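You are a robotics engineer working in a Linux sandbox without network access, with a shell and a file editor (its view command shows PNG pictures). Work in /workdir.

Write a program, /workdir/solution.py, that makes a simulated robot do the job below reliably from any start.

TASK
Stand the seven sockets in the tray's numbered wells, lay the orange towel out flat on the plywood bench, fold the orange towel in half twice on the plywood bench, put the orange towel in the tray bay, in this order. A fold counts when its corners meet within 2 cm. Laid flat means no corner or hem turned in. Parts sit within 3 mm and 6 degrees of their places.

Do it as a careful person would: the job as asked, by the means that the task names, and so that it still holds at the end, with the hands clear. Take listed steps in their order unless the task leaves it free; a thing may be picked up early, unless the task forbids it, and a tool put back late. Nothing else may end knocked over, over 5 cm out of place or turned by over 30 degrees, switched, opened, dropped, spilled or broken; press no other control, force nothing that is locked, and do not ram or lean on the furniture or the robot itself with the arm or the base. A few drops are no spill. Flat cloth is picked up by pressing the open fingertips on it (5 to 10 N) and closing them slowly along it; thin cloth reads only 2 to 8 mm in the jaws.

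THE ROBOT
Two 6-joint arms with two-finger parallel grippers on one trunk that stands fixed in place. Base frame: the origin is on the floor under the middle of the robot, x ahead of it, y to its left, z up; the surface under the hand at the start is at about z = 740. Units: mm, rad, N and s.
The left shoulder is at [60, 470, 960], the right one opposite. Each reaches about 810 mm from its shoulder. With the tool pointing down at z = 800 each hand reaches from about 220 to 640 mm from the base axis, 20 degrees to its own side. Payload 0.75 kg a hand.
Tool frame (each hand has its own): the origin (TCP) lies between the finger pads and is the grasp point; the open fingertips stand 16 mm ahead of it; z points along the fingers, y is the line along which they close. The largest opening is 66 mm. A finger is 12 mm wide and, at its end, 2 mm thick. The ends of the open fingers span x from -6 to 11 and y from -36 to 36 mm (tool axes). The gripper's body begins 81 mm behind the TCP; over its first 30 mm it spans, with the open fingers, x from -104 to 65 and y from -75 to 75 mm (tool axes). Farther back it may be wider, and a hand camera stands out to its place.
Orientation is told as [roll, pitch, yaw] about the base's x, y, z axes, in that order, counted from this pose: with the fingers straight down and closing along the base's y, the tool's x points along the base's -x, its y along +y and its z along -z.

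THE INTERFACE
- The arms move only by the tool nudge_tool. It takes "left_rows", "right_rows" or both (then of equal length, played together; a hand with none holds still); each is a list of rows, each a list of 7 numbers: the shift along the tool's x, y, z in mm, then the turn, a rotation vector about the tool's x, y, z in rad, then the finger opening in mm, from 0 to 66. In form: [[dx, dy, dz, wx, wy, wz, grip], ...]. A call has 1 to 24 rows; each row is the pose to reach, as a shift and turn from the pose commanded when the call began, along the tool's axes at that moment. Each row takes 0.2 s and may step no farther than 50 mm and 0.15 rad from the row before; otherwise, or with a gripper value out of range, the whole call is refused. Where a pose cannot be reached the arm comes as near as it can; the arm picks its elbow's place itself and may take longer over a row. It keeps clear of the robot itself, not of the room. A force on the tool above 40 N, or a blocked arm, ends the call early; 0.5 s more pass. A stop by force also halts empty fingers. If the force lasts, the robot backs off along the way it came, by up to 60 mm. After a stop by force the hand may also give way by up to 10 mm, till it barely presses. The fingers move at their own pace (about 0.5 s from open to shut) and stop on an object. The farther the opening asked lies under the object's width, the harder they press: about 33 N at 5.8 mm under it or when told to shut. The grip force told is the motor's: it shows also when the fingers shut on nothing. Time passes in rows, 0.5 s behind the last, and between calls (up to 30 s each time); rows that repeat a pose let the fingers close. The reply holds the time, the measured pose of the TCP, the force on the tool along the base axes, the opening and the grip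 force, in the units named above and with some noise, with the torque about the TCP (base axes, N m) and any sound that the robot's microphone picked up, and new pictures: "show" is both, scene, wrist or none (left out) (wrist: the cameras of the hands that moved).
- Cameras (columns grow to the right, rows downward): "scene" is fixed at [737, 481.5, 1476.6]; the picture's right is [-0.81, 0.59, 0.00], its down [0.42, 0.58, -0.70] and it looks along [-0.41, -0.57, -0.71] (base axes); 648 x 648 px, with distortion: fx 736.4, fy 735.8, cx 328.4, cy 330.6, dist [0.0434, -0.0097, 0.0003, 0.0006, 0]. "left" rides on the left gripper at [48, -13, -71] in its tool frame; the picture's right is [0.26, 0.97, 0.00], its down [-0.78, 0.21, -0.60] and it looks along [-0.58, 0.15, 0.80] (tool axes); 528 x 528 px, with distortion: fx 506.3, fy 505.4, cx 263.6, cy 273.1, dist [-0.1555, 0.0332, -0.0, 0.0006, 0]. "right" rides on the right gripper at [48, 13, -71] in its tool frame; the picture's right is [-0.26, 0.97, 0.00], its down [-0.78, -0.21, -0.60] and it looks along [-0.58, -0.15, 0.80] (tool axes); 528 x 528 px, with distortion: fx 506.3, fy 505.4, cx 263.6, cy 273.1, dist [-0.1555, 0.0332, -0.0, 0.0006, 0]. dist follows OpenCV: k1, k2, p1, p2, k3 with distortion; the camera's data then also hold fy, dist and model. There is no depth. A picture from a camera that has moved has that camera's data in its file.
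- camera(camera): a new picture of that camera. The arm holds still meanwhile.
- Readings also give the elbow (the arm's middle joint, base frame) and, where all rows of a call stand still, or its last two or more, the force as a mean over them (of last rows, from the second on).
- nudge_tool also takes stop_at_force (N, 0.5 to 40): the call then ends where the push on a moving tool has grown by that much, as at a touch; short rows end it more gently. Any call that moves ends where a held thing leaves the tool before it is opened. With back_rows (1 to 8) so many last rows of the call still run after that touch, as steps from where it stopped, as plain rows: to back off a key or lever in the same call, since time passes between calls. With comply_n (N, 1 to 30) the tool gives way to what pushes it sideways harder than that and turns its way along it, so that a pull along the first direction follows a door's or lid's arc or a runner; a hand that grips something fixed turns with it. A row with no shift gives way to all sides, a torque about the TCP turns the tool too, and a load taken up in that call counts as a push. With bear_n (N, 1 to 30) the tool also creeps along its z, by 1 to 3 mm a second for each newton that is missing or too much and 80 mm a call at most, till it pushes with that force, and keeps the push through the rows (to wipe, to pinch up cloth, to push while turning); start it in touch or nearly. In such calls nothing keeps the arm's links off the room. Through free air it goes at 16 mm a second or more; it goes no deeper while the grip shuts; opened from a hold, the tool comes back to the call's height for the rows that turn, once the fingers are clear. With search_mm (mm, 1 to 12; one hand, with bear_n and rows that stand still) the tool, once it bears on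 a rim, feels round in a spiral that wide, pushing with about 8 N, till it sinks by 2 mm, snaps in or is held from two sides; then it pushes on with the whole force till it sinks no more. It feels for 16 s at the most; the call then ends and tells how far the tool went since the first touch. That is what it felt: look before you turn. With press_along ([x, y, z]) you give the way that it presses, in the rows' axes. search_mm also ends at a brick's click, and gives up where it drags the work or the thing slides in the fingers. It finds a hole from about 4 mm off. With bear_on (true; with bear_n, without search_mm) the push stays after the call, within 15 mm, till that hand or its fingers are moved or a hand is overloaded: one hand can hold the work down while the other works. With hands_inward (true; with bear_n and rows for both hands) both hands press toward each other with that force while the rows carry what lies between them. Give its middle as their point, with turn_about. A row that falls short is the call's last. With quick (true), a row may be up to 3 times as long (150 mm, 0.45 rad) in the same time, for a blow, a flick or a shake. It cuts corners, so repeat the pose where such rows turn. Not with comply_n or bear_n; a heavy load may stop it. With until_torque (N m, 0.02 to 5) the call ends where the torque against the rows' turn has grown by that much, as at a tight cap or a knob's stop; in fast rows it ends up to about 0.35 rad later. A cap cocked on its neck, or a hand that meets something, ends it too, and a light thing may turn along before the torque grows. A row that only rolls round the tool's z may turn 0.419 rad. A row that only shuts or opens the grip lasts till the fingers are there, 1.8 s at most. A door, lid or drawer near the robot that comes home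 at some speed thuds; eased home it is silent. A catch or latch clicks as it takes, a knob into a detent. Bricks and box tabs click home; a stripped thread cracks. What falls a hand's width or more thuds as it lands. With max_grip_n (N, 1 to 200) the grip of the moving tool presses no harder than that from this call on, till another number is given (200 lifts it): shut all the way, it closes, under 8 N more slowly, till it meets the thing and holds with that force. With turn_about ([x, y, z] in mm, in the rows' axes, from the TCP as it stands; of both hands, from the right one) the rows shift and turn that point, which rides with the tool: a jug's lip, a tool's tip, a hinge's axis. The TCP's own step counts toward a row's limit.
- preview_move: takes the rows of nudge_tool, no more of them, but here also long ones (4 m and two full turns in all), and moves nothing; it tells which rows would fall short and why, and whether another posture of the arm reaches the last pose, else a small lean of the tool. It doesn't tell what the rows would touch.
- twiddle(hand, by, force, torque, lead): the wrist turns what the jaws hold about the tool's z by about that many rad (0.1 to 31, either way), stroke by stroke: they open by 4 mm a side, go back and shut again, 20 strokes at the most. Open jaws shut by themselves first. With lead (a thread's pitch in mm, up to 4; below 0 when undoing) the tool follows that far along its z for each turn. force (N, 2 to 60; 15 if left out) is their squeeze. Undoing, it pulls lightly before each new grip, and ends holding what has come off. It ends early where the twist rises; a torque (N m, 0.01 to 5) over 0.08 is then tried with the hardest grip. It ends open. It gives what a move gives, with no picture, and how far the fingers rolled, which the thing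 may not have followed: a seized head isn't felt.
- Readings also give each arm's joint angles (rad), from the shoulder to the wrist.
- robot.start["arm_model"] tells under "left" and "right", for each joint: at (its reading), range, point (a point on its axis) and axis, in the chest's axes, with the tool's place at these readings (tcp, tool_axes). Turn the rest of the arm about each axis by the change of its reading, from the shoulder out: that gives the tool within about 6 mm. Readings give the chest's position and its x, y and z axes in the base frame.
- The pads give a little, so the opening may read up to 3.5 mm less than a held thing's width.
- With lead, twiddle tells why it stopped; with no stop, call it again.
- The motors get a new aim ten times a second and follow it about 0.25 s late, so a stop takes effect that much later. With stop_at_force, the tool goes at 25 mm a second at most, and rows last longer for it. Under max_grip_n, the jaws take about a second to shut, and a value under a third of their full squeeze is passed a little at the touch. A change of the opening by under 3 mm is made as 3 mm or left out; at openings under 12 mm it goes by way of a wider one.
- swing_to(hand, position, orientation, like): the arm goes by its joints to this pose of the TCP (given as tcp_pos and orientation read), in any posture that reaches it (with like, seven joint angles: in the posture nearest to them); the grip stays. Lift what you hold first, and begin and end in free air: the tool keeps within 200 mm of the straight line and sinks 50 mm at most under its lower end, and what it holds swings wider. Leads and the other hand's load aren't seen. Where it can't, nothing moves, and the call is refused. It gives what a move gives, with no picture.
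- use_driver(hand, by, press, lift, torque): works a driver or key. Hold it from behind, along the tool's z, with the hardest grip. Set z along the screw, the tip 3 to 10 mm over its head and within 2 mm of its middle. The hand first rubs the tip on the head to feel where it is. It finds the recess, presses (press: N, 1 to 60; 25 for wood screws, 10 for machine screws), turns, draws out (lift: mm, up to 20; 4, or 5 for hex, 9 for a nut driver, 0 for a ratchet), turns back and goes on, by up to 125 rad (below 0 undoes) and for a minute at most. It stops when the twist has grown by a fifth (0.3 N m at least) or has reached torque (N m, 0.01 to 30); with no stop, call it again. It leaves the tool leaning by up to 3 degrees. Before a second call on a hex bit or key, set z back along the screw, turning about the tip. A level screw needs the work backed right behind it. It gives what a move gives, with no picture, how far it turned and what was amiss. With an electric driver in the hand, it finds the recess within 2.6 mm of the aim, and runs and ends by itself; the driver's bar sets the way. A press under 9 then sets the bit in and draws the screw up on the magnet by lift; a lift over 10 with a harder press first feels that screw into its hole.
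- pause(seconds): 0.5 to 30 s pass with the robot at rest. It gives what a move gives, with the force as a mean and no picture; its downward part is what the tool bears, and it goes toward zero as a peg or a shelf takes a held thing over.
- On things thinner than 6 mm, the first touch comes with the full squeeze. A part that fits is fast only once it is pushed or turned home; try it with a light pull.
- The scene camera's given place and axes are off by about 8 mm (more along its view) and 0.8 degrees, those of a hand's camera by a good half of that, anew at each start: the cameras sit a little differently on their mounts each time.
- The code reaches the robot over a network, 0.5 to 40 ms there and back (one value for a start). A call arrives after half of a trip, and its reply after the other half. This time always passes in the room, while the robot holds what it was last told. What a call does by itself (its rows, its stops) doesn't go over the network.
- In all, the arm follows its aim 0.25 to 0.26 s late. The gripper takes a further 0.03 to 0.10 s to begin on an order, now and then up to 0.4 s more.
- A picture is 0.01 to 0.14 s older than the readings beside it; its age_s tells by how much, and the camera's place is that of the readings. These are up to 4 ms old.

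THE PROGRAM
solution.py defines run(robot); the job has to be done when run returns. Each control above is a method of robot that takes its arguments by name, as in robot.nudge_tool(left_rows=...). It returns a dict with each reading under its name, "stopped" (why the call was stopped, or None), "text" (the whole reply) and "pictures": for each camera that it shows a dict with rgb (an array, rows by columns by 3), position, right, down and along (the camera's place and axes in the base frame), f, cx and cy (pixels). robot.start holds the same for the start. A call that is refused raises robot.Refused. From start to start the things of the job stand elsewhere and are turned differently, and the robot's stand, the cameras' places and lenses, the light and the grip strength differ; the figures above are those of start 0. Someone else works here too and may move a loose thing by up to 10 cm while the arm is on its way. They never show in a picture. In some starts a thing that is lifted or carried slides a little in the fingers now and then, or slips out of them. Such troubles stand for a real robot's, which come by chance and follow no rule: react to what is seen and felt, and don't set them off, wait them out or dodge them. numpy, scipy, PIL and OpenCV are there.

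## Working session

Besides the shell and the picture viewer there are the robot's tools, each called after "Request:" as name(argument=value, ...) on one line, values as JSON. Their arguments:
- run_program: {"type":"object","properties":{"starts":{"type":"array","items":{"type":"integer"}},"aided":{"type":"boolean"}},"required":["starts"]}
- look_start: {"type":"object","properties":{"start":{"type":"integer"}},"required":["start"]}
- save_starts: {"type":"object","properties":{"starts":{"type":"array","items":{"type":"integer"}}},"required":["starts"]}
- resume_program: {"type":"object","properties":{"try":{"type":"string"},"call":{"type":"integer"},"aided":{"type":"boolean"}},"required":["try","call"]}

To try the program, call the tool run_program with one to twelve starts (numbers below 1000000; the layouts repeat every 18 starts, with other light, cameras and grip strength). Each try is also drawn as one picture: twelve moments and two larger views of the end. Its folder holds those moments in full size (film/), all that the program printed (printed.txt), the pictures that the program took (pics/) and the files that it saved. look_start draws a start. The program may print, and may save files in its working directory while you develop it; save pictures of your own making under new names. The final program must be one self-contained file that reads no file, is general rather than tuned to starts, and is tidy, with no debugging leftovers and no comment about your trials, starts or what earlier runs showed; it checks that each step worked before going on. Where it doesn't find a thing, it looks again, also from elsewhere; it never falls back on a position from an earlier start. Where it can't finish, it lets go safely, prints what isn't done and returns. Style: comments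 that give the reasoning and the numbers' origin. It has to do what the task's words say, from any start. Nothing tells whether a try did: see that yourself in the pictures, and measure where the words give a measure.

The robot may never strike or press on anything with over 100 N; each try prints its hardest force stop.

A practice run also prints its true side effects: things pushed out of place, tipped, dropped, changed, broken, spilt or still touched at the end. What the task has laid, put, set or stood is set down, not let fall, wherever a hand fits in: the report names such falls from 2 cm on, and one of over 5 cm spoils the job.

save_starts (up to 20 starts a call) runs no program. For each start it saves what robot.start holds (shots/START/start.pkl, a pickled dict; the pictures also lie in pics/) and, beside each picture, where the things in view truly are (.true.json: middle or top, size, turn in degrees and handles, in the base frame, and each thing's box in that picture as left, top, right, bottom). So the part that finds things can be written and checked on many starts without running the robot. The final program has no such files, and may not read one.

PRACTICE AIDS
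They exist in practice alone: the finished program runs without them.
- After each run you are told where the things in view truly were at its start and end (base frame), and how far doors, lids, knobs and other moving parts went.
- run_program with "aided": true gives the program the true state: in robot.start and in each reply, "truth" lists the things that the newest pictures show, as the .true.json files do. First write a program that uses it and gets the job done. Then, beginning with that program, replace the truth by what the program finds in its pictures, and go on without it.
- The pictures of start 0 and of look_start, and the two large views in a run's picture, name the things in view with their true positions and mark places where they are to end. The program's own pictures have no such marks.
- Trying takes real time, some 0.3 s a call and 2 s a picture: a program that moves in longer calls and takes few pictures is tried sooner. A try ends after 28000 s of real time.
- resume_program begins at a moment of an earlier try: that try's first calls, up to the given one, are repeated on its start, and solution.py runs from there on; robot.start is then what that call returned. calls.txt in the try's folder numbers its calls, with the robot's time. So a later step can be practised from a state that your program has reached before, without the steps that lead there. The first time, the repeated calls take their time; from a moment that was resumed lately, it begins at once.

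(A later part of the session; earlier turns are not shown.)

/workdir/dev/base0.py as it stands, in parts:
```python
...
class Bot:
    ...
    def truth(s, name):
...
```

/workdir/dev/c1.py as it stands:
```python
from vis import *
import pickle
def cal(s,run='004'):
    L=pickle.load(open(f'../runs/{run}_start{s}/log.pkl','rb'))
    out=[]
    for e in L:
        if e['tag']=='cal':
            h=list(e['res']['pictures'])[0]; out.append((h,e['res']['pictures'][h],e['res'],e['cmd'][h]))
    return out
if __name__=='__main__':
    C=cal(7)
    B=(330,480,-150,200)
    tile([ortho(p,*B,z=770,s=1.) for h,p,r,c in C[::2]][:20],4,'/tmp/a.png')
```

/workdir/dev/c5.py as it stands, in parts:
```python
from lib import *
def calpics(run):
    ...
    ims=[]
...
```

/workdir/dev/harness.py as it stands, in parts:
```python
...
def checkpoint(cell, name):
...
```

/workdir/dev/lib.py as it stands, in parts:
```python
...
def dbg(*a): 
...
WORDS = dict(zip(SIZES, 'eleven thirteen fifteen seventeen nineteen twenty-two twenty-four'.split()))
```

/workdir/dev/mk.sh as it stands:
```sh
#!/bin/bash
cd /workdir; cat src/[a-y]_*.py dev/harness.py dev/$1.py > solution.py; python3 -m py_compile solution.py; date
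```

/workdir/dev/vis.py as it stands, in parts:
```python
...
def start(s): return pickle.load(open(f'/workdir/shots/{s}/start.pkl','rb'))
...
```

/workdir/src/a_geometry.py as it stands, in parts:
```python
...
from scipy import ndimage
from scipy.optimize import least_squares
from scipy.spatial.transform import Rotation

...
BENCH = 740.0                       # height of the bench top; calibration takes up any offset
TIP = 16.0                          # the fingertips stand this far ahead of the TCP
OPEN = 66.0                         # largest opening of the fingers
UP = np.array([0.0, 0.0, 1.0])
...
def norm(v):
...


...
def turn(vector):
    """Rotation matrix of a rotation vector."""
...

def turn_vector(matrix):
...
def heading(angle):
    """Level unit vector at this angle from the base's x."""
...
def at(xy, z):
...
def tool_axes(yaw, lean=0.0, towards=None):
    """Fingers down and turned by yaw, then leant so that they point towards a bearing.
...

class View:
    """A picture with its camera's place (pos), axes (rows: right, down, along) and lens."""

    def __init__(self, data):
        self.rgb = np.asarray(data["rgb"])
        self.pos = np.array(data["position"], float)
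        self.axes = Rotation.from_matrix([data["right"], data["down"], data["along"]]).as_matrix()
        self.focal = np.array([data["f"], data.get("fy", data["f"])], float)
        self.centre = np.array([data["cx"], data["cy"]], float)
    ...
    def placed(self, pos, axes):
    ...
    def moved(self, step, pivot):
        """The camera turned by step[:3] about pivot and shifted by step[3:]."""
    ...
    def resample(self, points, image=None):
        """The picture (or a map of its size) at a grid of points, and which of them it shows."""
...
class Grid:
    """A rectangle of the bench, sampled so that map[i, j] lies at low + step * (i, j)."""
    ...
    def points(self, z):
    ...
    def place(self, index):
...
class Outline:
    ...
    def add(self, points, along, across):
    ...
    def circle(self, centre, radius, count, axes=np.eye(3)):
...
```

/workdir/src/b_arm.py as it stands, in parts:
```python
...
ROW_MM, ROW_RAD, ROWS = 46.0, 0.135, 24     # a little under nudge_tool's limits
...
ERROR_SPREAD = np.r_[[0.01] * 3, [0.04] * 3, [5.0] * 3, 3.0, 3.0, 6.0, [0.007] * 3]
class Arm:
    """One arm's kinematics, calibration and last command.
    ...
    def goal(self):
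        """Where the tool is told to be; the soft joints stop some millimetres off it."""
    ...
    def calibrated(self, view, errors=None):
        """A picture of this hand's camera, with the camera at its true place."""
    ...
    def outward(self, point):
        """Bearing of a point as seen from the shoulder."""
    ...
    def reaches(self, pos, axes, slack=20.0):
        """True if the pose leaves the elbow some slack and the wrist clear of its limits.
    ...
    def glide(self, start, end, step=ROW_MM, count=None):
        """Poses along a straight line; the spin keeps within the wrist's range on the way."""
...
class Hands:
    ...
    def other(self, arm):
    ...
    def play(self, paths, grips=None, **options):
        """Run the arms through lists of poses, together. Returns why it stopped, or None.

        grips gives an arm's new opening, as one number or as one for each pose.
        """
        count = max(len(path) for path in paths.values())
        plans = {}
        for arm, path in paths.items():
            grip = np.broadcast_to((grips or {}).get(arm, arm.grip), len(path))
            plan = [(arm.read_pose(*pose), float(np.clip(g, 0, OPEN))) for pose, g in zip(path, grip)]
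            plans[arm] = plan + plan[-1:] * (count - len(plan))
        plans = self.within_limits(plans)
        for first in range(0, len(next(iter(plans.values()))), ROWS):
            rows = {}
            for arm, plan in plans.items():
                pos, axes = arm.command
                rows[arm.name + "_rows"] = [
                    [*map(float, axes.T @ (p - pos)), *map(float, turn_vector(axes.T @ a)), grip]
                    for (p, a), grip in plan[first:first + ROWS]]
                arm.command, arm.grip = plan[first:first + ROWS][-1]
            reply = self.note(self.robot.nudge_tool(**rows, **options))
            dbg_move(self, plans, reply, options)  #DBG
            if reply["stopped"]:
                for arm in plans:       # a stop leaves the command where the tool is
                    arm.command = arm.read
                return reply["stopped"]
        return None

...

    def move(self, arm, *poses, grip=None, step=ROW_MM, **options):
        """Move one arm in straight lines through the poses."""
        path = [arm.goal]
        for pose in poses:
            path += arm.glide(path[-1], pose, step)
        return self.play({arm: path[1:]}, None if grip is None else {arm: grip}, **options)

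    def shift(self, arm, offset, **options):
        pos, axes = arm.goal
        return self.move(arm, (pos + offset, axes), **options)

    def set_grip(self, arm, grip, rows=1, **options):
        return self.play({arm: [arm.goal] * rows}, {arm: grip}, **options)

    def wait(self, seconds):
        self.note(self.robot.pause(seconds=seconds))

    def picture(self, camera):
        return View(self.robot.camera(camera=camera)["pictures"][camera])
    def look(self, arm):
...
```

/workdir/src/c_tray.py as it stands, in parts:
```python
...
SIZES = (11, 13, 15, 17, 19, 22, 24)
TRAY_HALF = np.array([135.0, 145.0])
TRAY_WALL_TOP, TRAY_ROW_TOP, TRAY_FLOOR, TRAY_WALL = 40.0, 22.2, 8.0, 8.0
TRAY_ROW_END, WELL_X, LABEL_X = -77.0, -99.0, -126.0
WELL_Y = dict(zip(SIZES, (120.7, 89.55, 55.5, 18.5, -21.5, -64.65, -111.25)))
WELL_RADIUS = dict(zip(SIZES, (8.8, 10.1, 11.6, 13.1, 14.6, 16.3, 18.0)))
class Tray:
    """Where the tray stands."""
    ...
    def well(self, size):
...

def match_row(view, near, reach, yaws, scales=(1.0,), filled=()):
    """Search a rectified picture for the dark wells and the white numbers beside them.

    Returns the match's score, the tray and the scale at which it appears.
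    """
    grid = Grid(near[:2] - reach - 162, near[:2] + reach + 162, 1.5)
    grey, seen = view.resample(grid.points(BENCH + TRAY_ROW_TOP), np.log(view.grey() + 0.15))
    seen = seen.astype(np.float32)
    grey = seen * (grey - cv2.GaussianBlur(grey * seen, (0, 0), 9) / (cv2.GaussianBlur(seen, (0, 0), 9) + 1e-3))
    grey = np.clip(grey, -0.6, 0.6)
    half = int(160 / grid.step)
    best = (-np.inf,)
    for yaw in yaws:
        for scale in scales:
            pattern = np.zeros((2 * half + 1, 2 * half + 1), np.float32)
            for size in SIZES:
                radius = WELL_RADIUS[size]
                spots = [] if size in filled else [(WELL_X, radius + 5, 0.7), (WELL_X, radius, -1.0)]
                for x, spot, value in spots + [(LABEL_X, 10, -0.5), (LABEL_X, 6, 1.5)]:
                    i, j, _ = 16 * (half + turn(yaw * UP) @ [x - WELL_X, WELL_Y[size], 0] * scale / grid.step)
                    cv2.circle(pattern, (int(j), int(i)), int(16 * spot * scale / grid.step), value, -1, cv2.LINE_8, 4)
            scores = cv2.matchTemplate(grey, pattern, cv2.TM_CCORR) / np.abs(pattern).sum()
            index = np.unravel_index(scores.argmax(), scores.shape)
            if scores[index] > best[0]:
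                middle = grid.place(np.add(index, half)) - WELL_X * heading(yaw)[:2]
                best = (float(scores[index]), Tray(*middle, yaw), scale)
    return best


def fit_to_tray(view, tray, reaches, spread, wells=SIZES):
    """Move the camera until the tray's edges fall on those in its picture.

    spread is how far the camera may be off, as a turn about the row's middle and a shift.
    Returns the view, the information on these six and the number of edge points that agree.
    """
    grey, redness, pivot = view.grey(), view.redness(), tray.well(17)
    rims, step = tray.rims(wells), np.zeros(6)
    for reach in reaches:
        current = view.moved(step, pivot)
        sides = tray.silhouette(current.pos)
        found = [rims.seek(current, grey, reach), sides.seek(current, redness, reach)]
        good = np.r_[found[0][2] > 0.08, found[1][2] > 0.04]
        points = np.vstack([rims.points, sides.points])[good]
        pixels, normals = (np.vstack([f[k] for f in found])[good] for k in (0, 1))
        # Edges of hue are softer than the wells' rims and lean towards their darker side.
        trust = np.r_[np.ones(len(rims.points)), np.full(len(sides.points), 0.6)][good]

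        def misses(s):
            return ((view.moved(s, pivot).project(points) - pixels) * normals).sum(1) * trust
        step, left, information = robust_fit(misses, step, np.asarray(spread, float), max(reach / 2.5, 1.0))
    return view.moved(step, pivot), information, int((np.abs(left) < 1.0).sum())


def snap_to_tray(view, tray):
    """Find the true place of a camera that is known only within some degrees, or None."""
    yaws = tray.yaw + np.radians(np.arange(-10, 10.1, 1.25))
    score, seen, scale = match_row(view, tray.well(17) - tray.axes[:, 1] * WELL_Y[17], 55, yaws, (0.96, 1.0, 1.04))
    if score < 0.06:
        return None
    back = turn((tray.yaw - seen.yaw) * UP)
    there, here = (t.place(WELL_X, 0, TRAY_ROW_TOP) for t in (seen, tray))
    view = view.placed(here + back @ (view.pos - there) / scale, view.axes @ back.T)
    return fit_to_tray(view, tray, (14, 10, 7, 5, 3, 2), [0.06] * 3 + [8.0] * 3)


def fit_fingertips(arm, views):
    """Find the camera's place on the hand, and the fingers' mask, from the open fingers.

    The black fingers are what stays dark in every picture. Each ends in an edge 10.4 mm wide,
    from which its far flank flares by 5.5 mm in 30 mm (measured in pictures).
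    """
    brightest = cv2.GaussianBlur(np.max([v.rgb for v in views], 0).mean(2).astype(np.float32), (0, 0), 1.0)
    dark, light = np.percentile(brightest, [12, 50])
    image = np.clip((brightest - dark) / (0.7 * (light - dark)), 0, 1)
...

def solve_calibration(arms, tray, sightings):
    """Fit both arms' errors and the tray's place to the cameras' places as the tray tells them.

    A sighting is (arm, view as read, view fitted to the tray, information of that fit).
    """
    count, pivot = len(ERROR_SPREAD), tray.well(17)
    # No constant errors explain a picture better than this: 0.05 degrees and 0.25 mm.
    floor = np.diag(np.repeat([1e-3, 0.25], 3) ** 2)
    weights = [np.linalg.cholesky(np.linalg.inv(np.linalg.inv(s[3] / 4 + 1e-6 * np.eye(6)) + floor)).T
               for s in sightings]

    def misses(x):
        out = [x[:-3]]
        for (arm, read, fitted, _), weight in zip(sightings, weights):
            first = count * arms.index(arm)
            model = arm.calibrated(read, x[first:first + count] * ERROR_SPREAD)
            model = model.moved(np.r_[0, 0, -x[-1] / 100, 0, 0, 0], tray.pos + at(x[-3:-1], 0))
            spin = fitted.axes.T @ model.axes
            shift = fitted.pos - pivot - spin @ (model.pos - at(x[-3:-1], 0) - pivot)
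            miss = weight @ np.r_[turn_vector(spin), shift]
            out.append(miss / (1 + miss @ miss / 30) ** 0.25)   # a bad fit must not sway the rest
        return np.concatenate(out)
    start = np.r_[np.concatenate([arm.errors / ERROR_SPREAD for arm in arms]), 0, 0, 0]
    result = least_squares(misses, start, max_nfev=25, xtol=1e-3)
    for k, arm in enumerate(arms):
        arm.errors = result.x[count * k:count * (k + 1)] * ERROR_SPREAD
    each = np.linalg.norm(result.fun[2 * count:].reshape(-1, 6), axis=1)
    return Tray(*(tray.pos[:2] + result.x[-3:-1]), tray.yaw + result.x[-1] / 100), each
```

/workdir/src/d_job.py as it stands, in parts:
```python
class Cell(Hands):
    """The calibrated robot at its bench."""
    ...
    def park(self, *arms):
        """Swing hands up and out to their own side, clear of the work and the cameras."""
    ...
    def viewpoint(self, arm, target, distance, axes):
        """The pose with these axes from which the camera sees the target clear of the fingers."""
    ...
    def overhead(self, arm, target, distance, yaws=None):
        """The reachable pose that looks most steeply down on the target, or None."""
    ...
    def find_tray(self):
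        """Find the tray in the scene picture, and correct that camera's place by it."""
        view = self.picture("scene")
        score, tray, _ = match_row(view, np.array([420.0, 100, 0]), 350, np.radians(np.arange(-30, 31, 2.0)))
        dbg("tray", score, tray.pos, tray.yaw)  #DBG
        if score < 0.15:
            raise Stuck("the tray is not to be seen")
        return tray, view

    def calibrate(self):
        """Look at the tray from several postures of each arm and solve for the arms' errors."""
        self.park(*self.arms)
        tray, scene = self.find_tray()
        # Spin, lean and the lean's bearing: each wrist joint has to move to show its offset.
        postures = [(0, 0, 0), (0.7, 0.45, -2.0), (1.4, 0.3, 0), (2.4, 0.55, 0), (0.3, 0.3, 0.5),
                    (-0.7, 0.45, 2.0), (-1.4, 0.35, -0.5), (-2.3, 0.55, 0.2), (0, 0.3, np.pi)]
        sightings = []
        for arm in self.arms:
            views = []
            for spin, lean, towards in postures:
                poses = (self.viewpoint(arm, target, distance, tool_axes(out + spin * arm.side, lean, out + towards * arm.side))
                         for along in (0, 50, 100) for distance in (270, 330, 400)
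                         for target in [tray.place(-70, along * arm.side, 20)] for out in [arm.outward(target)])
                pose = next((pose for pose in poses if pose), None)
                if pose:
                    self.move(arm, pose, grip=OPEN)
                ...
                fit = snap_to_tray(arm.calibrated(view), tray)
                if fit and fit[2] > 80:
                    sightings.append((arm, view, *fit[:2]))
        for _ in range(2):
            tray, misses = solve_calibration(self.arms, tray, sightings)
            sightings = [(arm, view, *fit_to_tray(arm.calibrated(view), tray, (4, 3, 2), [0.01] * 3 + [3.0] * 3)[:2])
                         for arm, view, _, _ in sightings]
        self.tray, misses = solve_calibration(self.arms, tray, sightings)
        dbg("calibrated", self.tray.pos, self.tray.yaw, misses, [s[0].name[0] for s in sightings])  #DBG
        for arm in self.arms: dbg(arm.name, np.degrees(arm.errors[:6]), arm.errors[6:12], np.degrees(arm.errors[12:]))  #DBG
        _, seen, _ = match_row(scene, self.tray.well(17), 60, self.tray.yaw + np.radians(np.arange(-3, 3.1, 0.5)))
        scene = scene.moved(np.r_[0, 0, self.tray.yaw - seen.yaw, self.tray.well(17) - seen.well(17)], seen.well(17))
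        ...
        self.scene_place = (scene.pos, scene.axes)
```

View /tmp/o.png

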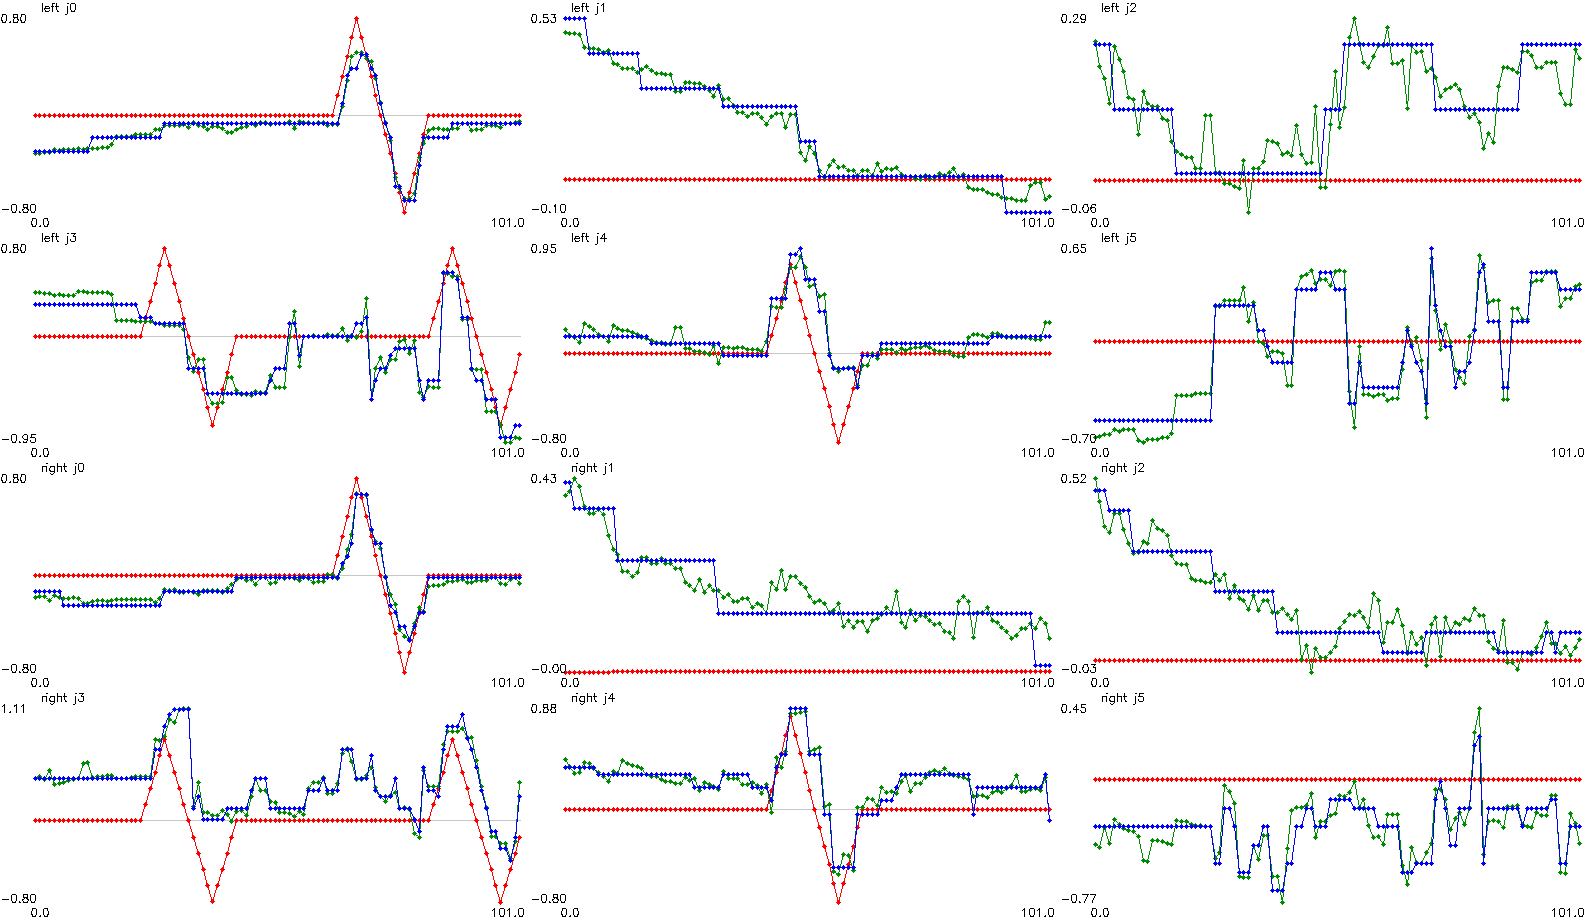

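```bash
cd /workdir; python3 - <<'E'
s=open('src/c_tray.py').read()
a=s.index('def match_row'); b=s.index('def fit_to_tray')
s=s[:a]+'''def match_row(view, near, reach, yaws, scales=(1.0,), filled=()):
    """Search a rectified picture for the dark wells and the white numbers beside them.

    Returns the three best matches, each as its score, the tray and the scale it appears at:
    the row also resembles itself when shifted by one well.
    """
    grid = Grid(near[:2] - reach - 162, near[:2] + reach + 162, 1.5)
    grey, seen = view.resample(grid.points(BENCH + TRAY_ROW_TOP), np.log(view.grey() + 0.15))
    seen = seen.astype(np.float32)
    grey = seen * (grey - cv2.GaussianBlur(grey * seen, (0, 0), 9) / (cv2.GaussianBlur(seen, (0, 0), 9) + 1e-3))
    grey = np.clip(grey, -0.6, 0.6)
    half = int(160 / grid.step)
    trials, scores = [(yaw, scale) for yaw in yaws for scale in scales], []
    for yaw, scale in trials:
        pattern = np.zeros((2 * half + 1, 2 * half + 1), np.float32)
        for size in SIZES:
            radius = WELL_RADIUS[size]
            spots = [] if size in filled else [(WELL_X, radius + 5, 0.7), (WELL_X, radius, -1.0)]
            for x, spot, value in spots + [(LABEL_X, 10, -0.5), (LABEL_X, 6, 1.5)]:
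                i, j, _ = 16 * (half + turn(yaw * UP) @ [x - WELL_X, WELL_Y[size], 0] * scale / grid.step)
                cv2.circle(pattern, (int(j), int(i)), int(16 * spot * scale / grid.step), value, -1, cv2.LINE_8, 4)
        scores.append(cv2.matchTemplate(grey, pattern, cv2.TM_CCORR) / np.abs(pattern).sum())
    best, which, matches = np.max(scores, 0), np.argmax(scores, 0), []
    for index in peaks(best, int(18 / grid.step))[:3]:
        yaw, scale = trials[which[index]]
        middle = grid.place(np.add(index, half)) - WELL_X * heading(yaw)[:2]
        matches.append((float(best[index]), Tray(*middle, yaw), scale))
    return matches


'''+s[b:]
a=s.index('def snap_to_tray'); b=s.index('def fit_fingertips')
s=s[:a]+'''def snap_to_tray(view, tray):
    """fit_to_tray for a camera whose place is known only within some degrees."""
    yaws, here = tray.yaw + np.radians(np.arange(-10, 10.1, 1.25)), tray.place(WELL_X, 0, TRAY_ROW_TOP)
    fits = []
    for _, seen, scale in match_row(view, here, 65, yaws, (0.96, 1.0, 1.04)):
        back = turn((tray.yaw - seen.yaw) * UP)
        guess = view.placed(here + back @ (view.pos - seen.place(WELL_X, 0, TRAY_ROW_TOP)) / scale, view.axes @ back.T)
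        fits.append(fit_to_tray(guess, tray, (14, 10, 7, 5, 3, 2), [0.06] * 3 + [8.0] * 3))
    return max(fits, key=lambda fit: fit[2])


'''+s[b:]
a=s.index('def solve_calibration')
s=s[:a]+'''def solve_calibration(arms, tray, sightings):
    """Fit both arms' errors and the tray's place to the cameras' places as the tray tells them.

    A sighting is (arm, view as read, view fitted to the tray, information of that fit).
    Returns the tray, and by how many standard deviations each sighting disagrees.
    """
    count, pivot = len(ERROR_SPREAD), tray.well(17)
    # No constant errors explain a picture better than this: 0.05 degrees and 0.25 mm.
    floor = np.diag(np.repeat([1e-3, 0.25], 3) ** 2)
    prior = np.r_[np.ones(2 * count), 1e-3, 1e-3, 0.1]

    def miss(x, arm, read, fitted):
        model = arm.calibrated(read, x[:-3] * ERROR_SPREAD)
        model = model.moved(np.r_[0, 0, -x[-1] / 100, 0, 0, 0], tray.pos + at(x[-3:-1], 0))
        spin = fitted.axes.T @ model.axes
        return np.r_[turn_vector(spin), fitted.pos - pivot - spin @ (model.pos - at(x[-3:-1], 0) - pivot)]
    x = np.r_[np.concatenate([arm.errors / ERROR_SPREAD for arm in arms]), 0, 0, 0]
    for widths in ((1000, 100, 30, 10), (10, 6, 4, 4)):
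        misses, slopes = np.zeros((len(sightings), 6)), np.zeros((len(sightings), 6, len(x)))
        for k, (arm, read, fitted, information) in enumerate(sightings):
            own = np.r_[count * arms.index(arm) + np.arange(count), -3, -2, -1]
            weight = np.linalg.cholesky(np.linalg.inv(np.linalg.inv(information / 4 + 1e-6 * np.eye(6)) + floor)).T
            misses[k] = weight @ miss(x[own], arm, read, fitted)
            for index, step in zip(own, 0.01 * np.eye(len(own))):
                slopes[k, :, index] = (weight @ miss(x[own] + step, arm, read, fitted) - misses[k]) / 0.01
        left = misses
        for width in widths:        # a bad fit must not sway the rest
            weighted = slopes / (1 + (left ** 2).sum(1) / width ** 2)[:, None, None]
            step = -np.linalg.solve(np.einsum("kij,kil", weighted, slopes) + np.diag(prior),
                                    np.einsum("kij,ki", weighted, misses) + prior * x)
            left = misses + slopes @ step
        x = x + step
    for k, arm in enumerate(arms):
        arm.errors = x[count * k:count * (k + 1)] * ERROR_SPREAD
    return Tray(*(tray.pos[:2] + x[-3:-1]), tray.yaw + x[-1] / 100), np.linalg.norm(left, axis=1)
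'''
open('src/c_tray.py','w').write(s)
s=open('src/a_geometry.py').read()
s=s.replace("from scipy.optimize import least_squares\n","")
s=s.replace('''class View:''','''def peaks(scores, apart, least=-np.inf):
    """Indices of a map's local maxima, the highest first."""
    found = np.argwhere((scores == ndimage.maximum_filter(scores, 2 * apart + 1)) & (scores > least))
    return sorted(map(tuple, found), key=lambda index: -scores[index])


class View:''',1)
open('src/a_geometry.py','w').write(s)
E
cd dev; cat > c6.py <<'E'
from c5 import *
from c1 import cal
def test(st,P,tray):
    arms=[Arm('left',st),Arm('right',st)]; S=[]; t0=time.time()
    for arm in arms:
        vs=P[arm.name]; fit_fingertips(arm,vs)
        for v in vs:
            v.free=~arm.finger_mask
            fit=snap_to_tray(arm.calibrated(v),tray); print(fit[2],end=' ')
            if fit[2]>80: S.append((arm,v,*fit[:2]))
    print(time.time()-t0)
    for _ in range(3):
        tray,m=solve_calibration(arms,tray,S); print(m, time.time()-t0)
        S=[(arm, view, *fit_to_tray(arm.calibrated(view), tray, (6,4, 3, 2), [0.01] * 3 + [3.0] * 3)[:2]) for arm, view, _, _ in S]
    print(tray.pos,tray.yaw)
    for arm in arms: print(np.degrees(arm.errors[:6]), arm.errors[6:12], np.degrees(arm.errors[12:]))
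st,P=calpics('006')
test(st,{h:[v for n,v in P[h] if 0<n<=48] for h in ('left','right')},Tray(487,180.5,0))
E
python3 c6.py; ls ../runs/006_start5/pics | wc -l
```

```text
fingers left [ 0.91 -0.01 -8.55] 65 0.41050634123418994 0.11605759297520661
233 150 223 202 214 210 205 166 218 fingers right [-8.05 -3.66  5.34] 66 0.9640428058016074 0.10795454545454546
281 142 106 257 211 149 14 115 3.67545747756958
[6.63 0.62 3.33 2.86 0.77 1.   1.59 2.28 1.45 2.3  1.48 0.95 1.67 1.28 1.1  1.83] 3.780932664871216
[6.57 0.61 3.28 2.72 0.82 1.02 1.5  2.36 1.42 2.3  1.48 0.92 1.67 1.2  1.08 1.84] 4.11178183555603
[6.58 0.61 3.28 2.72 0.82 1.02 1.5  2.36 1.42 2.3  1.48 0.92 1.68 1.2  1.08 1.84] 4.45500636100769
[506.51 166.96 740.  ] -0.005106819110026228
[ 0.91  0.48  0.39 -4.15 -0.99  0.38] [ 4.21 -0.61  0.5   3.02  0.37 -1.2 ] [ 0.35 -0.02 -0.01]
[ 0.9  -0.04  0.25 -4.01 -0.37  4.15] [ 2.88 -0.64 -0.09 -3.02 -0.37 -4.5 ] [ 0.07  0.32 -0.13]
88
```

```bash
cd /workdir; python3 - <<'E'
s=open('src/b_arm.py').read()
s=s.replace('''    def move(self, arm, *poses, grip=None, step=ROW_MM, **options):
        """Move one arm in straight lines through the poses."""
        path = [arm.goal]
        for pose in poses:
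            path += arm.glide(path[-1], pose, step)
        return self.play({arm: path[1:]}, None if grip is None else {arm: grip}, **options)
''','''    def move(self, arm, *poses, grip=None, step=ROW_MM, **options):
        """Move one arm in straight lines through the poses, and let it come to rest."""
        path = [arm.goal]
        for pose in poses:
            path += arm.glide(path[-1], pose, step)
        return self.play({arm: path[1:] + path[-1:]}, None if grip is None else {arm: grip}, **options)

    def creep(self, arm, pose, way, stops, **options):
        """Come to a pose along a direction, halting at these distances before it.

        Friction leaves the joints behind their command by much the same amount as long as they
        keep their direction, so each step adds the lag that the last one left.
        """
        for distance in stops:
            (pos, axes), (goal_pos, goal_axes) = arm.pose, arm.goal
            self.move(arm, (pose[0] - distance * way + goal_pos - pos, goal_axes @ axes.T @ pose[1]), step=20, **options)
        return arm.pose[0] - pose[0]
''')
s=s.replace('''            if reply["stopped"]:
                for arm in plans:       # a stop leaves the command where the tool is
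                    arm.command = arm.read
                return reply["stopped"]
''','''            if reply["stopped"] or "bear_n" in options:
                for arm in plans:       # the robot has shifted the command to where the tool is
                    arm.command = arm.read
            if reply["stopped"]:
                return reply["stopped"]
''')
open('src/b_arm.py','w').write(s)

s=open('src/d_job.py').read()
s=s.replace("score, tray, _ = match_row(view, np.array([420.0, 100, 0]), 350, np.radians(np.arange(-30, 31, 2.0)))","score, tray, _ = match_row(view, np.array([420.0, 100, 0]), 350, np.radians(np.arange(-30, 31, 2.0)))[0]")
s=s.replace("np.radians(np.arange(-3, 3.1, 0.5)))","np.radians(np.arange(-3, 3.1, 0.5)))[0]")
a=s.index("        sightings = []\n"); b=s.index('        dbg("calibrated"')
s=s[:a]+'''        pictures = []
        for arm in self.arms:
            views = []
            for spin, lean, towards in postures:
                poses = (self.viewpoint(arm, target, distance, tool_axes(out + spin * arm.side, lean, out + towards * arm.side))
                         for along in (0, 50, 100) for distance in (270, 330, 400)
                         for target in [tray.place(-70, along * arm.side, 20)] for out in [arm.outward(target)])
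                pose = next((pose for pose in poses if pose), None)
                if pose:
                    self.move(arm, pose, pose, grip=OPEN)
                    views.append(self.picture(arm.name))
            self.park(arm)
            fit_fingertips(arm, views)
            for view in views:
                view.free = ~arm.finger_mask
                pictures.append((arm, view))
        fits = [snap_to_tray(arm.calibrated(view), tray) for arm, view in pictures]
        for _ in range(3):
            sightings = [(arm, view, *fit[:2]) for (arm, view), fit in zip(pictures, fits) if fit[2] > 80]
            tray, misses = solve_calibration(self.arms, tray, sightings)
            fits = [fit_to_tray(arm.calibrated(view), tray, (6, 4, 3, 2), [0.01] * 3 + [3.0] * 3) for arm, view in pictures]
        self.tray = tray
'''+s[b:]
open('src/d_job.py','w').write(s)
E
mv src/d_job.py src/d_cell.py
cat > src/e_sockets.py <<'E'
# ======================================================================================
# Sockets
# ======================================================================================

# Outer diameter and height of each size, measured in pictures.
DIAMETER = dict(zip(SIZES, (16.4, 19.0, 22.0, 25.0, 28.0, 31.4, 34.8)))
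HEIGHT = dict(zip(SIZES, (37.0, 38.0, 39.0, 40.0, 42.0, 43.0, 45.0)))
WELL_DEPTH = 15.0
GRASP_HEIGHT = 22.0     # fingertips over the socket's foot: they stay clear of the seated well's rim
STAND_FRONT, STAND_TOP = 185.0, 835.0       # the robot's own stand


def hand_points(opening):
    """Points on the fingers, which taper to their tips, and on the gripper's body (tool axes)."""
    fingers = [(sx * (5.5 + 0.2 * s), side * (opening / 2 + out * (2.5 + 0.45 * s)), TIP - s)
               for s in range(0, 50, 7) for side in (-1, 1) for sx in (-1, 0, 1) for out in (0, 0.5, 1)]
    body = [(x, y, z) for x in (-104, -20, 65) for y in (-75, 0, 75) for z in (-81, -111)]
    return np.array(fingers + body + [(75, 0, -55)])


def grasp_pose(foot, yaw, lean):
    """The pose in which the pads' line of touch with an upright socket is centred on them."""
    axes = tool_axes(yaw, lean)
    tip = foot + GRASP_HEIGHT * UP + 7 * np.tan(lean) * heading(yaw)
    return tip - TIP * axes[:, 2], axes


def clearance(points, tray, standing):
    """Least distance of points from the tray, the robot's stand and sockets (size: foot)."""
    local = tray.local(points)
    wall = (np.abs(local[:, 1]) > TRAY_HALF[1] - TRAY_WALL - 4) & (local[:, 0] > TRAY_ROW_END - 4)
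    top = np.where(wall | (local[:, 0] > 100), TRAY_WALL_TOP, TRAY_ROW_TOP - 4)
    gaps = [np.maximum(tray.distance(points), 3 * (local[:, 2] - top)),
            np.maximum(points[:, 0] - STAND_FRONT, points[:, 2] - STAND_TOP)]
    for size, foot in standing.items():
        gaps.append(np.maximum(np.linalg.norm(points[:, :2] - foot[:2], axis=1) - DIAMETER[size] / 2,
                               points[:, 2] - foot[2] - HEIGHT[size]))
    return float(np.min(gaps))


def best_yaw(arm, foot, lean, opening, tray, standing):
    """The cost and yaw of the roomiest reachable grasp of a socket at foot."""
    hand, out, best = hand_points(opening), arm.outward(foot), (np.inf, None)
    for spin in np.arange(-1.6, 1.61, 0.1):
        pos, axes = grasp_pose(foot, out + spin, lean)
        if arm.reaches(pos, axes) and arm.reaches(pos + 70 * UP, axes, 10):
            room = clearance(pos + hand @ axes.T, tray, standing)
            best = min(best, (0.5 * abs(spin) + 0.12 * max(8 - room, 0) ** 2, out + spin), key=lambda b: b[0])
    return best


def plan_carry(arm, size, start, end, tray, standing):
    """Cost, lean and the two yaws to take a socket from one foot point to another.

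    The lean is the same at both, so that the socket arrives upright.
    """
    plans = []
    for lean in np.arange(0, 0.61, 0.1):
        (cost_a, yaw_a), (cost_b, yaw_b) = (best_yaw(arm, foot, lean, DIAMETER[size] + spare, tray, standing)
                                            for foot, spare in ((start, 14), (end, 6)))
        plans.append((cost_a + cost_b + 8 * lean ** 2, lean, yaw_a, yaw_b))
    return min(plans, key=lambda plan: plan[0])
E
cd dev; cat > p1.py <<'E'
from lib import *
for s in range(18):
    st=start(s); T=truth(s); arms=[Arm('left',st),Arm('right',st)]; tray=Tray(*T['call-out tray']['centre'][:2],0)
    feet={z:at(T[WORDS[z]+' millimetre socket']['centre'],BENCH) for z in SIZES if WORDS[z]+' millimetre socket' in T}
    out=[]; todo=list(feet); t0=time.time()
    while todo:
        P=[]
        for z in todo:
            o={k:v for k,v in feet.items() if k!=z}; end=tray.well(z)-WELL_DEPTH*UP
            P+=[(plan_carry(a,z,feet[z],end,tray,o),z,a,end,o) for a in arms]
            break
        p,z,a,end,o=min(P,key=lambda p:p[0][0])
        if np.isfinite(p[0]):
            r=[clearance((lambda g:g[0]+hand_points(DIAMETER[z]+sp)@g[1].T)(grasp_pose(f,y,p[1])),tray,o) for f,y,sp in((feet[z],p[2],14),(end,p[3],6))]
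            out.append(f'{z}{a.name[0]}:{p[1]:.1f}/{r[0]:.0f},{r[1]:.0f}')
        else: out.append(f'{z}:RELAY')
        feet[z]=end; todo.remove(z)
    print(s,tray.pos[:2],' '.join(out),round(time.time()-t0,1))
E
python3 p1.py
```

```text
0 [502. 123.] 11l:0.0/20,31 13:RELAY 15l:0.0/10,8 17l:0.0/21,8 19l:0.0/27,10 22l:0.0/27,8 24r:0.1/27,11 1.2
1 [502. 223.] 11l:0.5/26,25 13l:0.0/24,9 15l:0.0/15,8 17l:0.0/24,8 19l:0.0/34,8 22l:0.0/17,8 24l:0.0/24,10 1.0
2 [552. 173.] 11l:0.1/19,31 13l:0.0/14,8 15l:0.0/24,9 17l:0.0/23,9 19l:0.0/21,9 22l:0.0/11,8 24l:0.2/54,9 1.1
3 [502. 123.] 11l:0.0/24,31 13l:0.0/15,9 15l:0.0/24,8 17l:0.0/14,8 19l:0.0/27,10 22l:0.0/26,8 24r:0.1/35,11 1.1
4 [502. 223.] 11l:0.0/32,33 13l:0.0/10,9 15l:0.0/14,8 17l:0.0/17,8 19l:0.0/24,8 22l:0.4/37,7 24l:0.0/24,10 1.0
5 [502. 173.] 11l:0.2/28,30 13l:0.0/12,9 15l:0.0/10,8 17l:0.0/32,8 19l:0.0/14,8 22l:0.0/29,8 24l:0.0/25,9 1.0
6 [502. 223.] 11l:0.0/25,33 13l:0.0/19,9 15l:0.0/18,8 17l:0.0/18,8 19l:0.0/24,8 22l:0.1/24,8 24l:0.0/21,10 1.0
7 [502.  23.] 11l:0.0/21,33 13r:0.5/28,10 15l:0.0/11,9 17l:0.0/18,8 19l:0.0/24,10 22r:0.0/27,9 24r:0.0/27,8 1.2
8 [502. 123.] 11l:0.6/11,17 13l:0.0/24,9 15l:0.0/15,8 17l:0.0/35,8 19l:0.0/24,10 22r:0.3/15,15 24r:0.1/17,11 1.1
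9 [502. 223.] 11l:0.0/27,33 13l:0.0/31,9 15l:0.0/24,8 17l:0.0/24,8 19l:0.0/15,8 22l:0.0/15,8 24l:0.3/41,9 1.1
10 [502. 123.] 11l:0.1/16,31 13l:0.0/32,9 15l:0.0/24,8 17l:0.0/23,8 19r:0.4/77,14 22l:0.0/24,8 24r:0.1/22,11 1.1
11 [552. 123.] 11l:0.0/8,31 13l:0.0/14,8 15l:0.0/9,8 17l:0.0/11,8 19l:0.0/44,8 22l:0.0/11,8 24r:0.2/86,14 1.2
12 [502. 123.] 11l:0.0/24,31 13l:0.5/12,8 15l:0.0/20,8 17l:0.0/24,8 19l:0.1/8,8 22l:0.0/11,8 24r:0.1/34,11 1.1
13 [502.  73.] 11l:0.0/24,33 13l:0.1/17,8 15l:0.0/18,9 17l:0.0/30,9 19l:0.0/24,9 22r:0.1/24,12 24r:0.0/24,10 1.2
14 [552. 173.] 11l:0.0/23,31 13l:0.0/13,8 15l:0.0/15,9 17l:0.0/15,9 19l:0.0/24,9 22l:0.0/20,8 24l:0.3/65,9 1.0
15 [502.  73.] 11:RELAY 13l:0.5/9,8 15l:0.0/11,9 17l:0.0/18,9 19l:0.0/22,9 22r:0.1/17,12 24r:0.0/24,10 1.1
16 [502. 123.] 11l:0.0/24,31 13l:0.2/8,8 15l:0.0/17,8 17l:0.0/17,8 19l:0.0/24,10 22r:0.3/39,15 24l:0.1/33,8 1.1
17 [552. 173.] 11l:0.0/24,31 13l:0.0/25,8 15l:0.0/29,9 17l:0.0/42,9 19l:0.0/11,9 22l:0.3/13,9 24l:0.0/32,10 1.0
```

```bash
cd /workdir; cat >> dev/harness.py <<'E'
def mine(cell, p):
    """truth frame -> my frame"""
    T = DEV['truth']['call-out tray']['centre']; return cell.tray.place(p[0] - T[0], p[1] - T[1], p[2] - BENCH)
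def sock(size): return DEV['truth'][WORDS[size] + ' millimetre socket']
E
cat > dev/e4.py <<'E'
def experiment(robot):
    c = Cell(robot); c.calibrate(); checkpoint(c, 'cal')
    for y in (-350, -170, 0, 170):
        target = at([345, c.tray.pos[1] + y], BENCH + 30)
        arm = c.left if target[1] > 0 else c.right
        pose = c.overhead(arm, target, 330)
        if pose: c.park(c.other(arm)); c.move(arm, pose, pose); DEV['tag'] = 'survey'; c.look(arm)
    feet = {z: at(mine(c, sock(z)['centre']), BENCH) for z in SIZES}
    for size in SIZES:
        others = {k: v for k, v in feet.items() if k != size}; well = c.tray.well(size); end = well - WELL_DEPTH * UP
        (cost, lean, ya, yb), arm = min(((plan_carry(a, size, feet[size], end, c.tray, others), a) for a in c.arms), key=lambda p: p[0][0])
        if not np.isfinite(cost): continue
        dbg('SIZE', size, arm.name, lean)
        c.park(c.other(arm))
        g = grasp_pose(feet[size], ya, lean); way = g[1][:, 2]
        back = (g[0] - 50 * way, g[1])
        c.move(arm, (at(arm.goal[0], max(arm.goal[0][2], 860)), arm.goal[1]), (at(back[0], 860), g[1]), back, grip=OPEN); DEV['tag'] = f'pre{size}'; c.look(arm)
        now = at(mine(c, sock(size)['centre']), BENCH)
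        if norm(now - feet[size]) > 3:
            dbg('MOVED', now - feet[size]); feet[size] = now; continue
        dbg('pick err', c.creep(arm, g, way, (32, 14, 0), grip=DIAMETER[size] + 14))
        c.set_grip(arm, 0, 2); DEV['tag'] = f'grip{size}'; c.look(arm)
        p, R = arm.pose; hold = R.T @ (feet[size] - p); dbg('hold', hold, arm.gap)
        c.shift(arm, 70 * UP)
        R = tool_axes(yb, lean); over = (well + 2 * UP - R @ hold, R)
        c.move(arm, (over[0] + 50 * UP, R), (over[0] + 30 * UP, R)); DEV['tag'] = f'high{size}'; c.look(arm)
        dbg('place err', c.creep(arm, over, -UP, (18, 8, 3, 0)))
        down = [float(v) for v in arm.pose[1].T @ -UP]
        c.play({arm: [arm.goal] * 3}, bear_n=8, search_mm=4, press_along=down)
        dbg('bottom', arm.pose[0] + arm.pose[1] @ hold - well)
        DEV['tag'] = f'in{size}'; c.look(arm)
        c.set_grip(arm, DIAMETER[size] + 6, 2); dbg('opened', arm.pose[0] + arm.pose[1] @ hold - well)
        c.move(arm, (arm.goal[0] - 55 * R[:, 2], arm.goal[1])); c.set_grip(arm, OPEN); DEV['tag'] = f'done{size}'; c.look(arm)
        dbg('RESULT', size, mine(c, sock(size)['centre']) - well, sock(size).get('tilt'), sock(size)['foot_top_z'])
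        feet[size] = end
E
dev/mk.sh e4
```

```text
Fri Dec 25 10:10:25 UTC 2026
```

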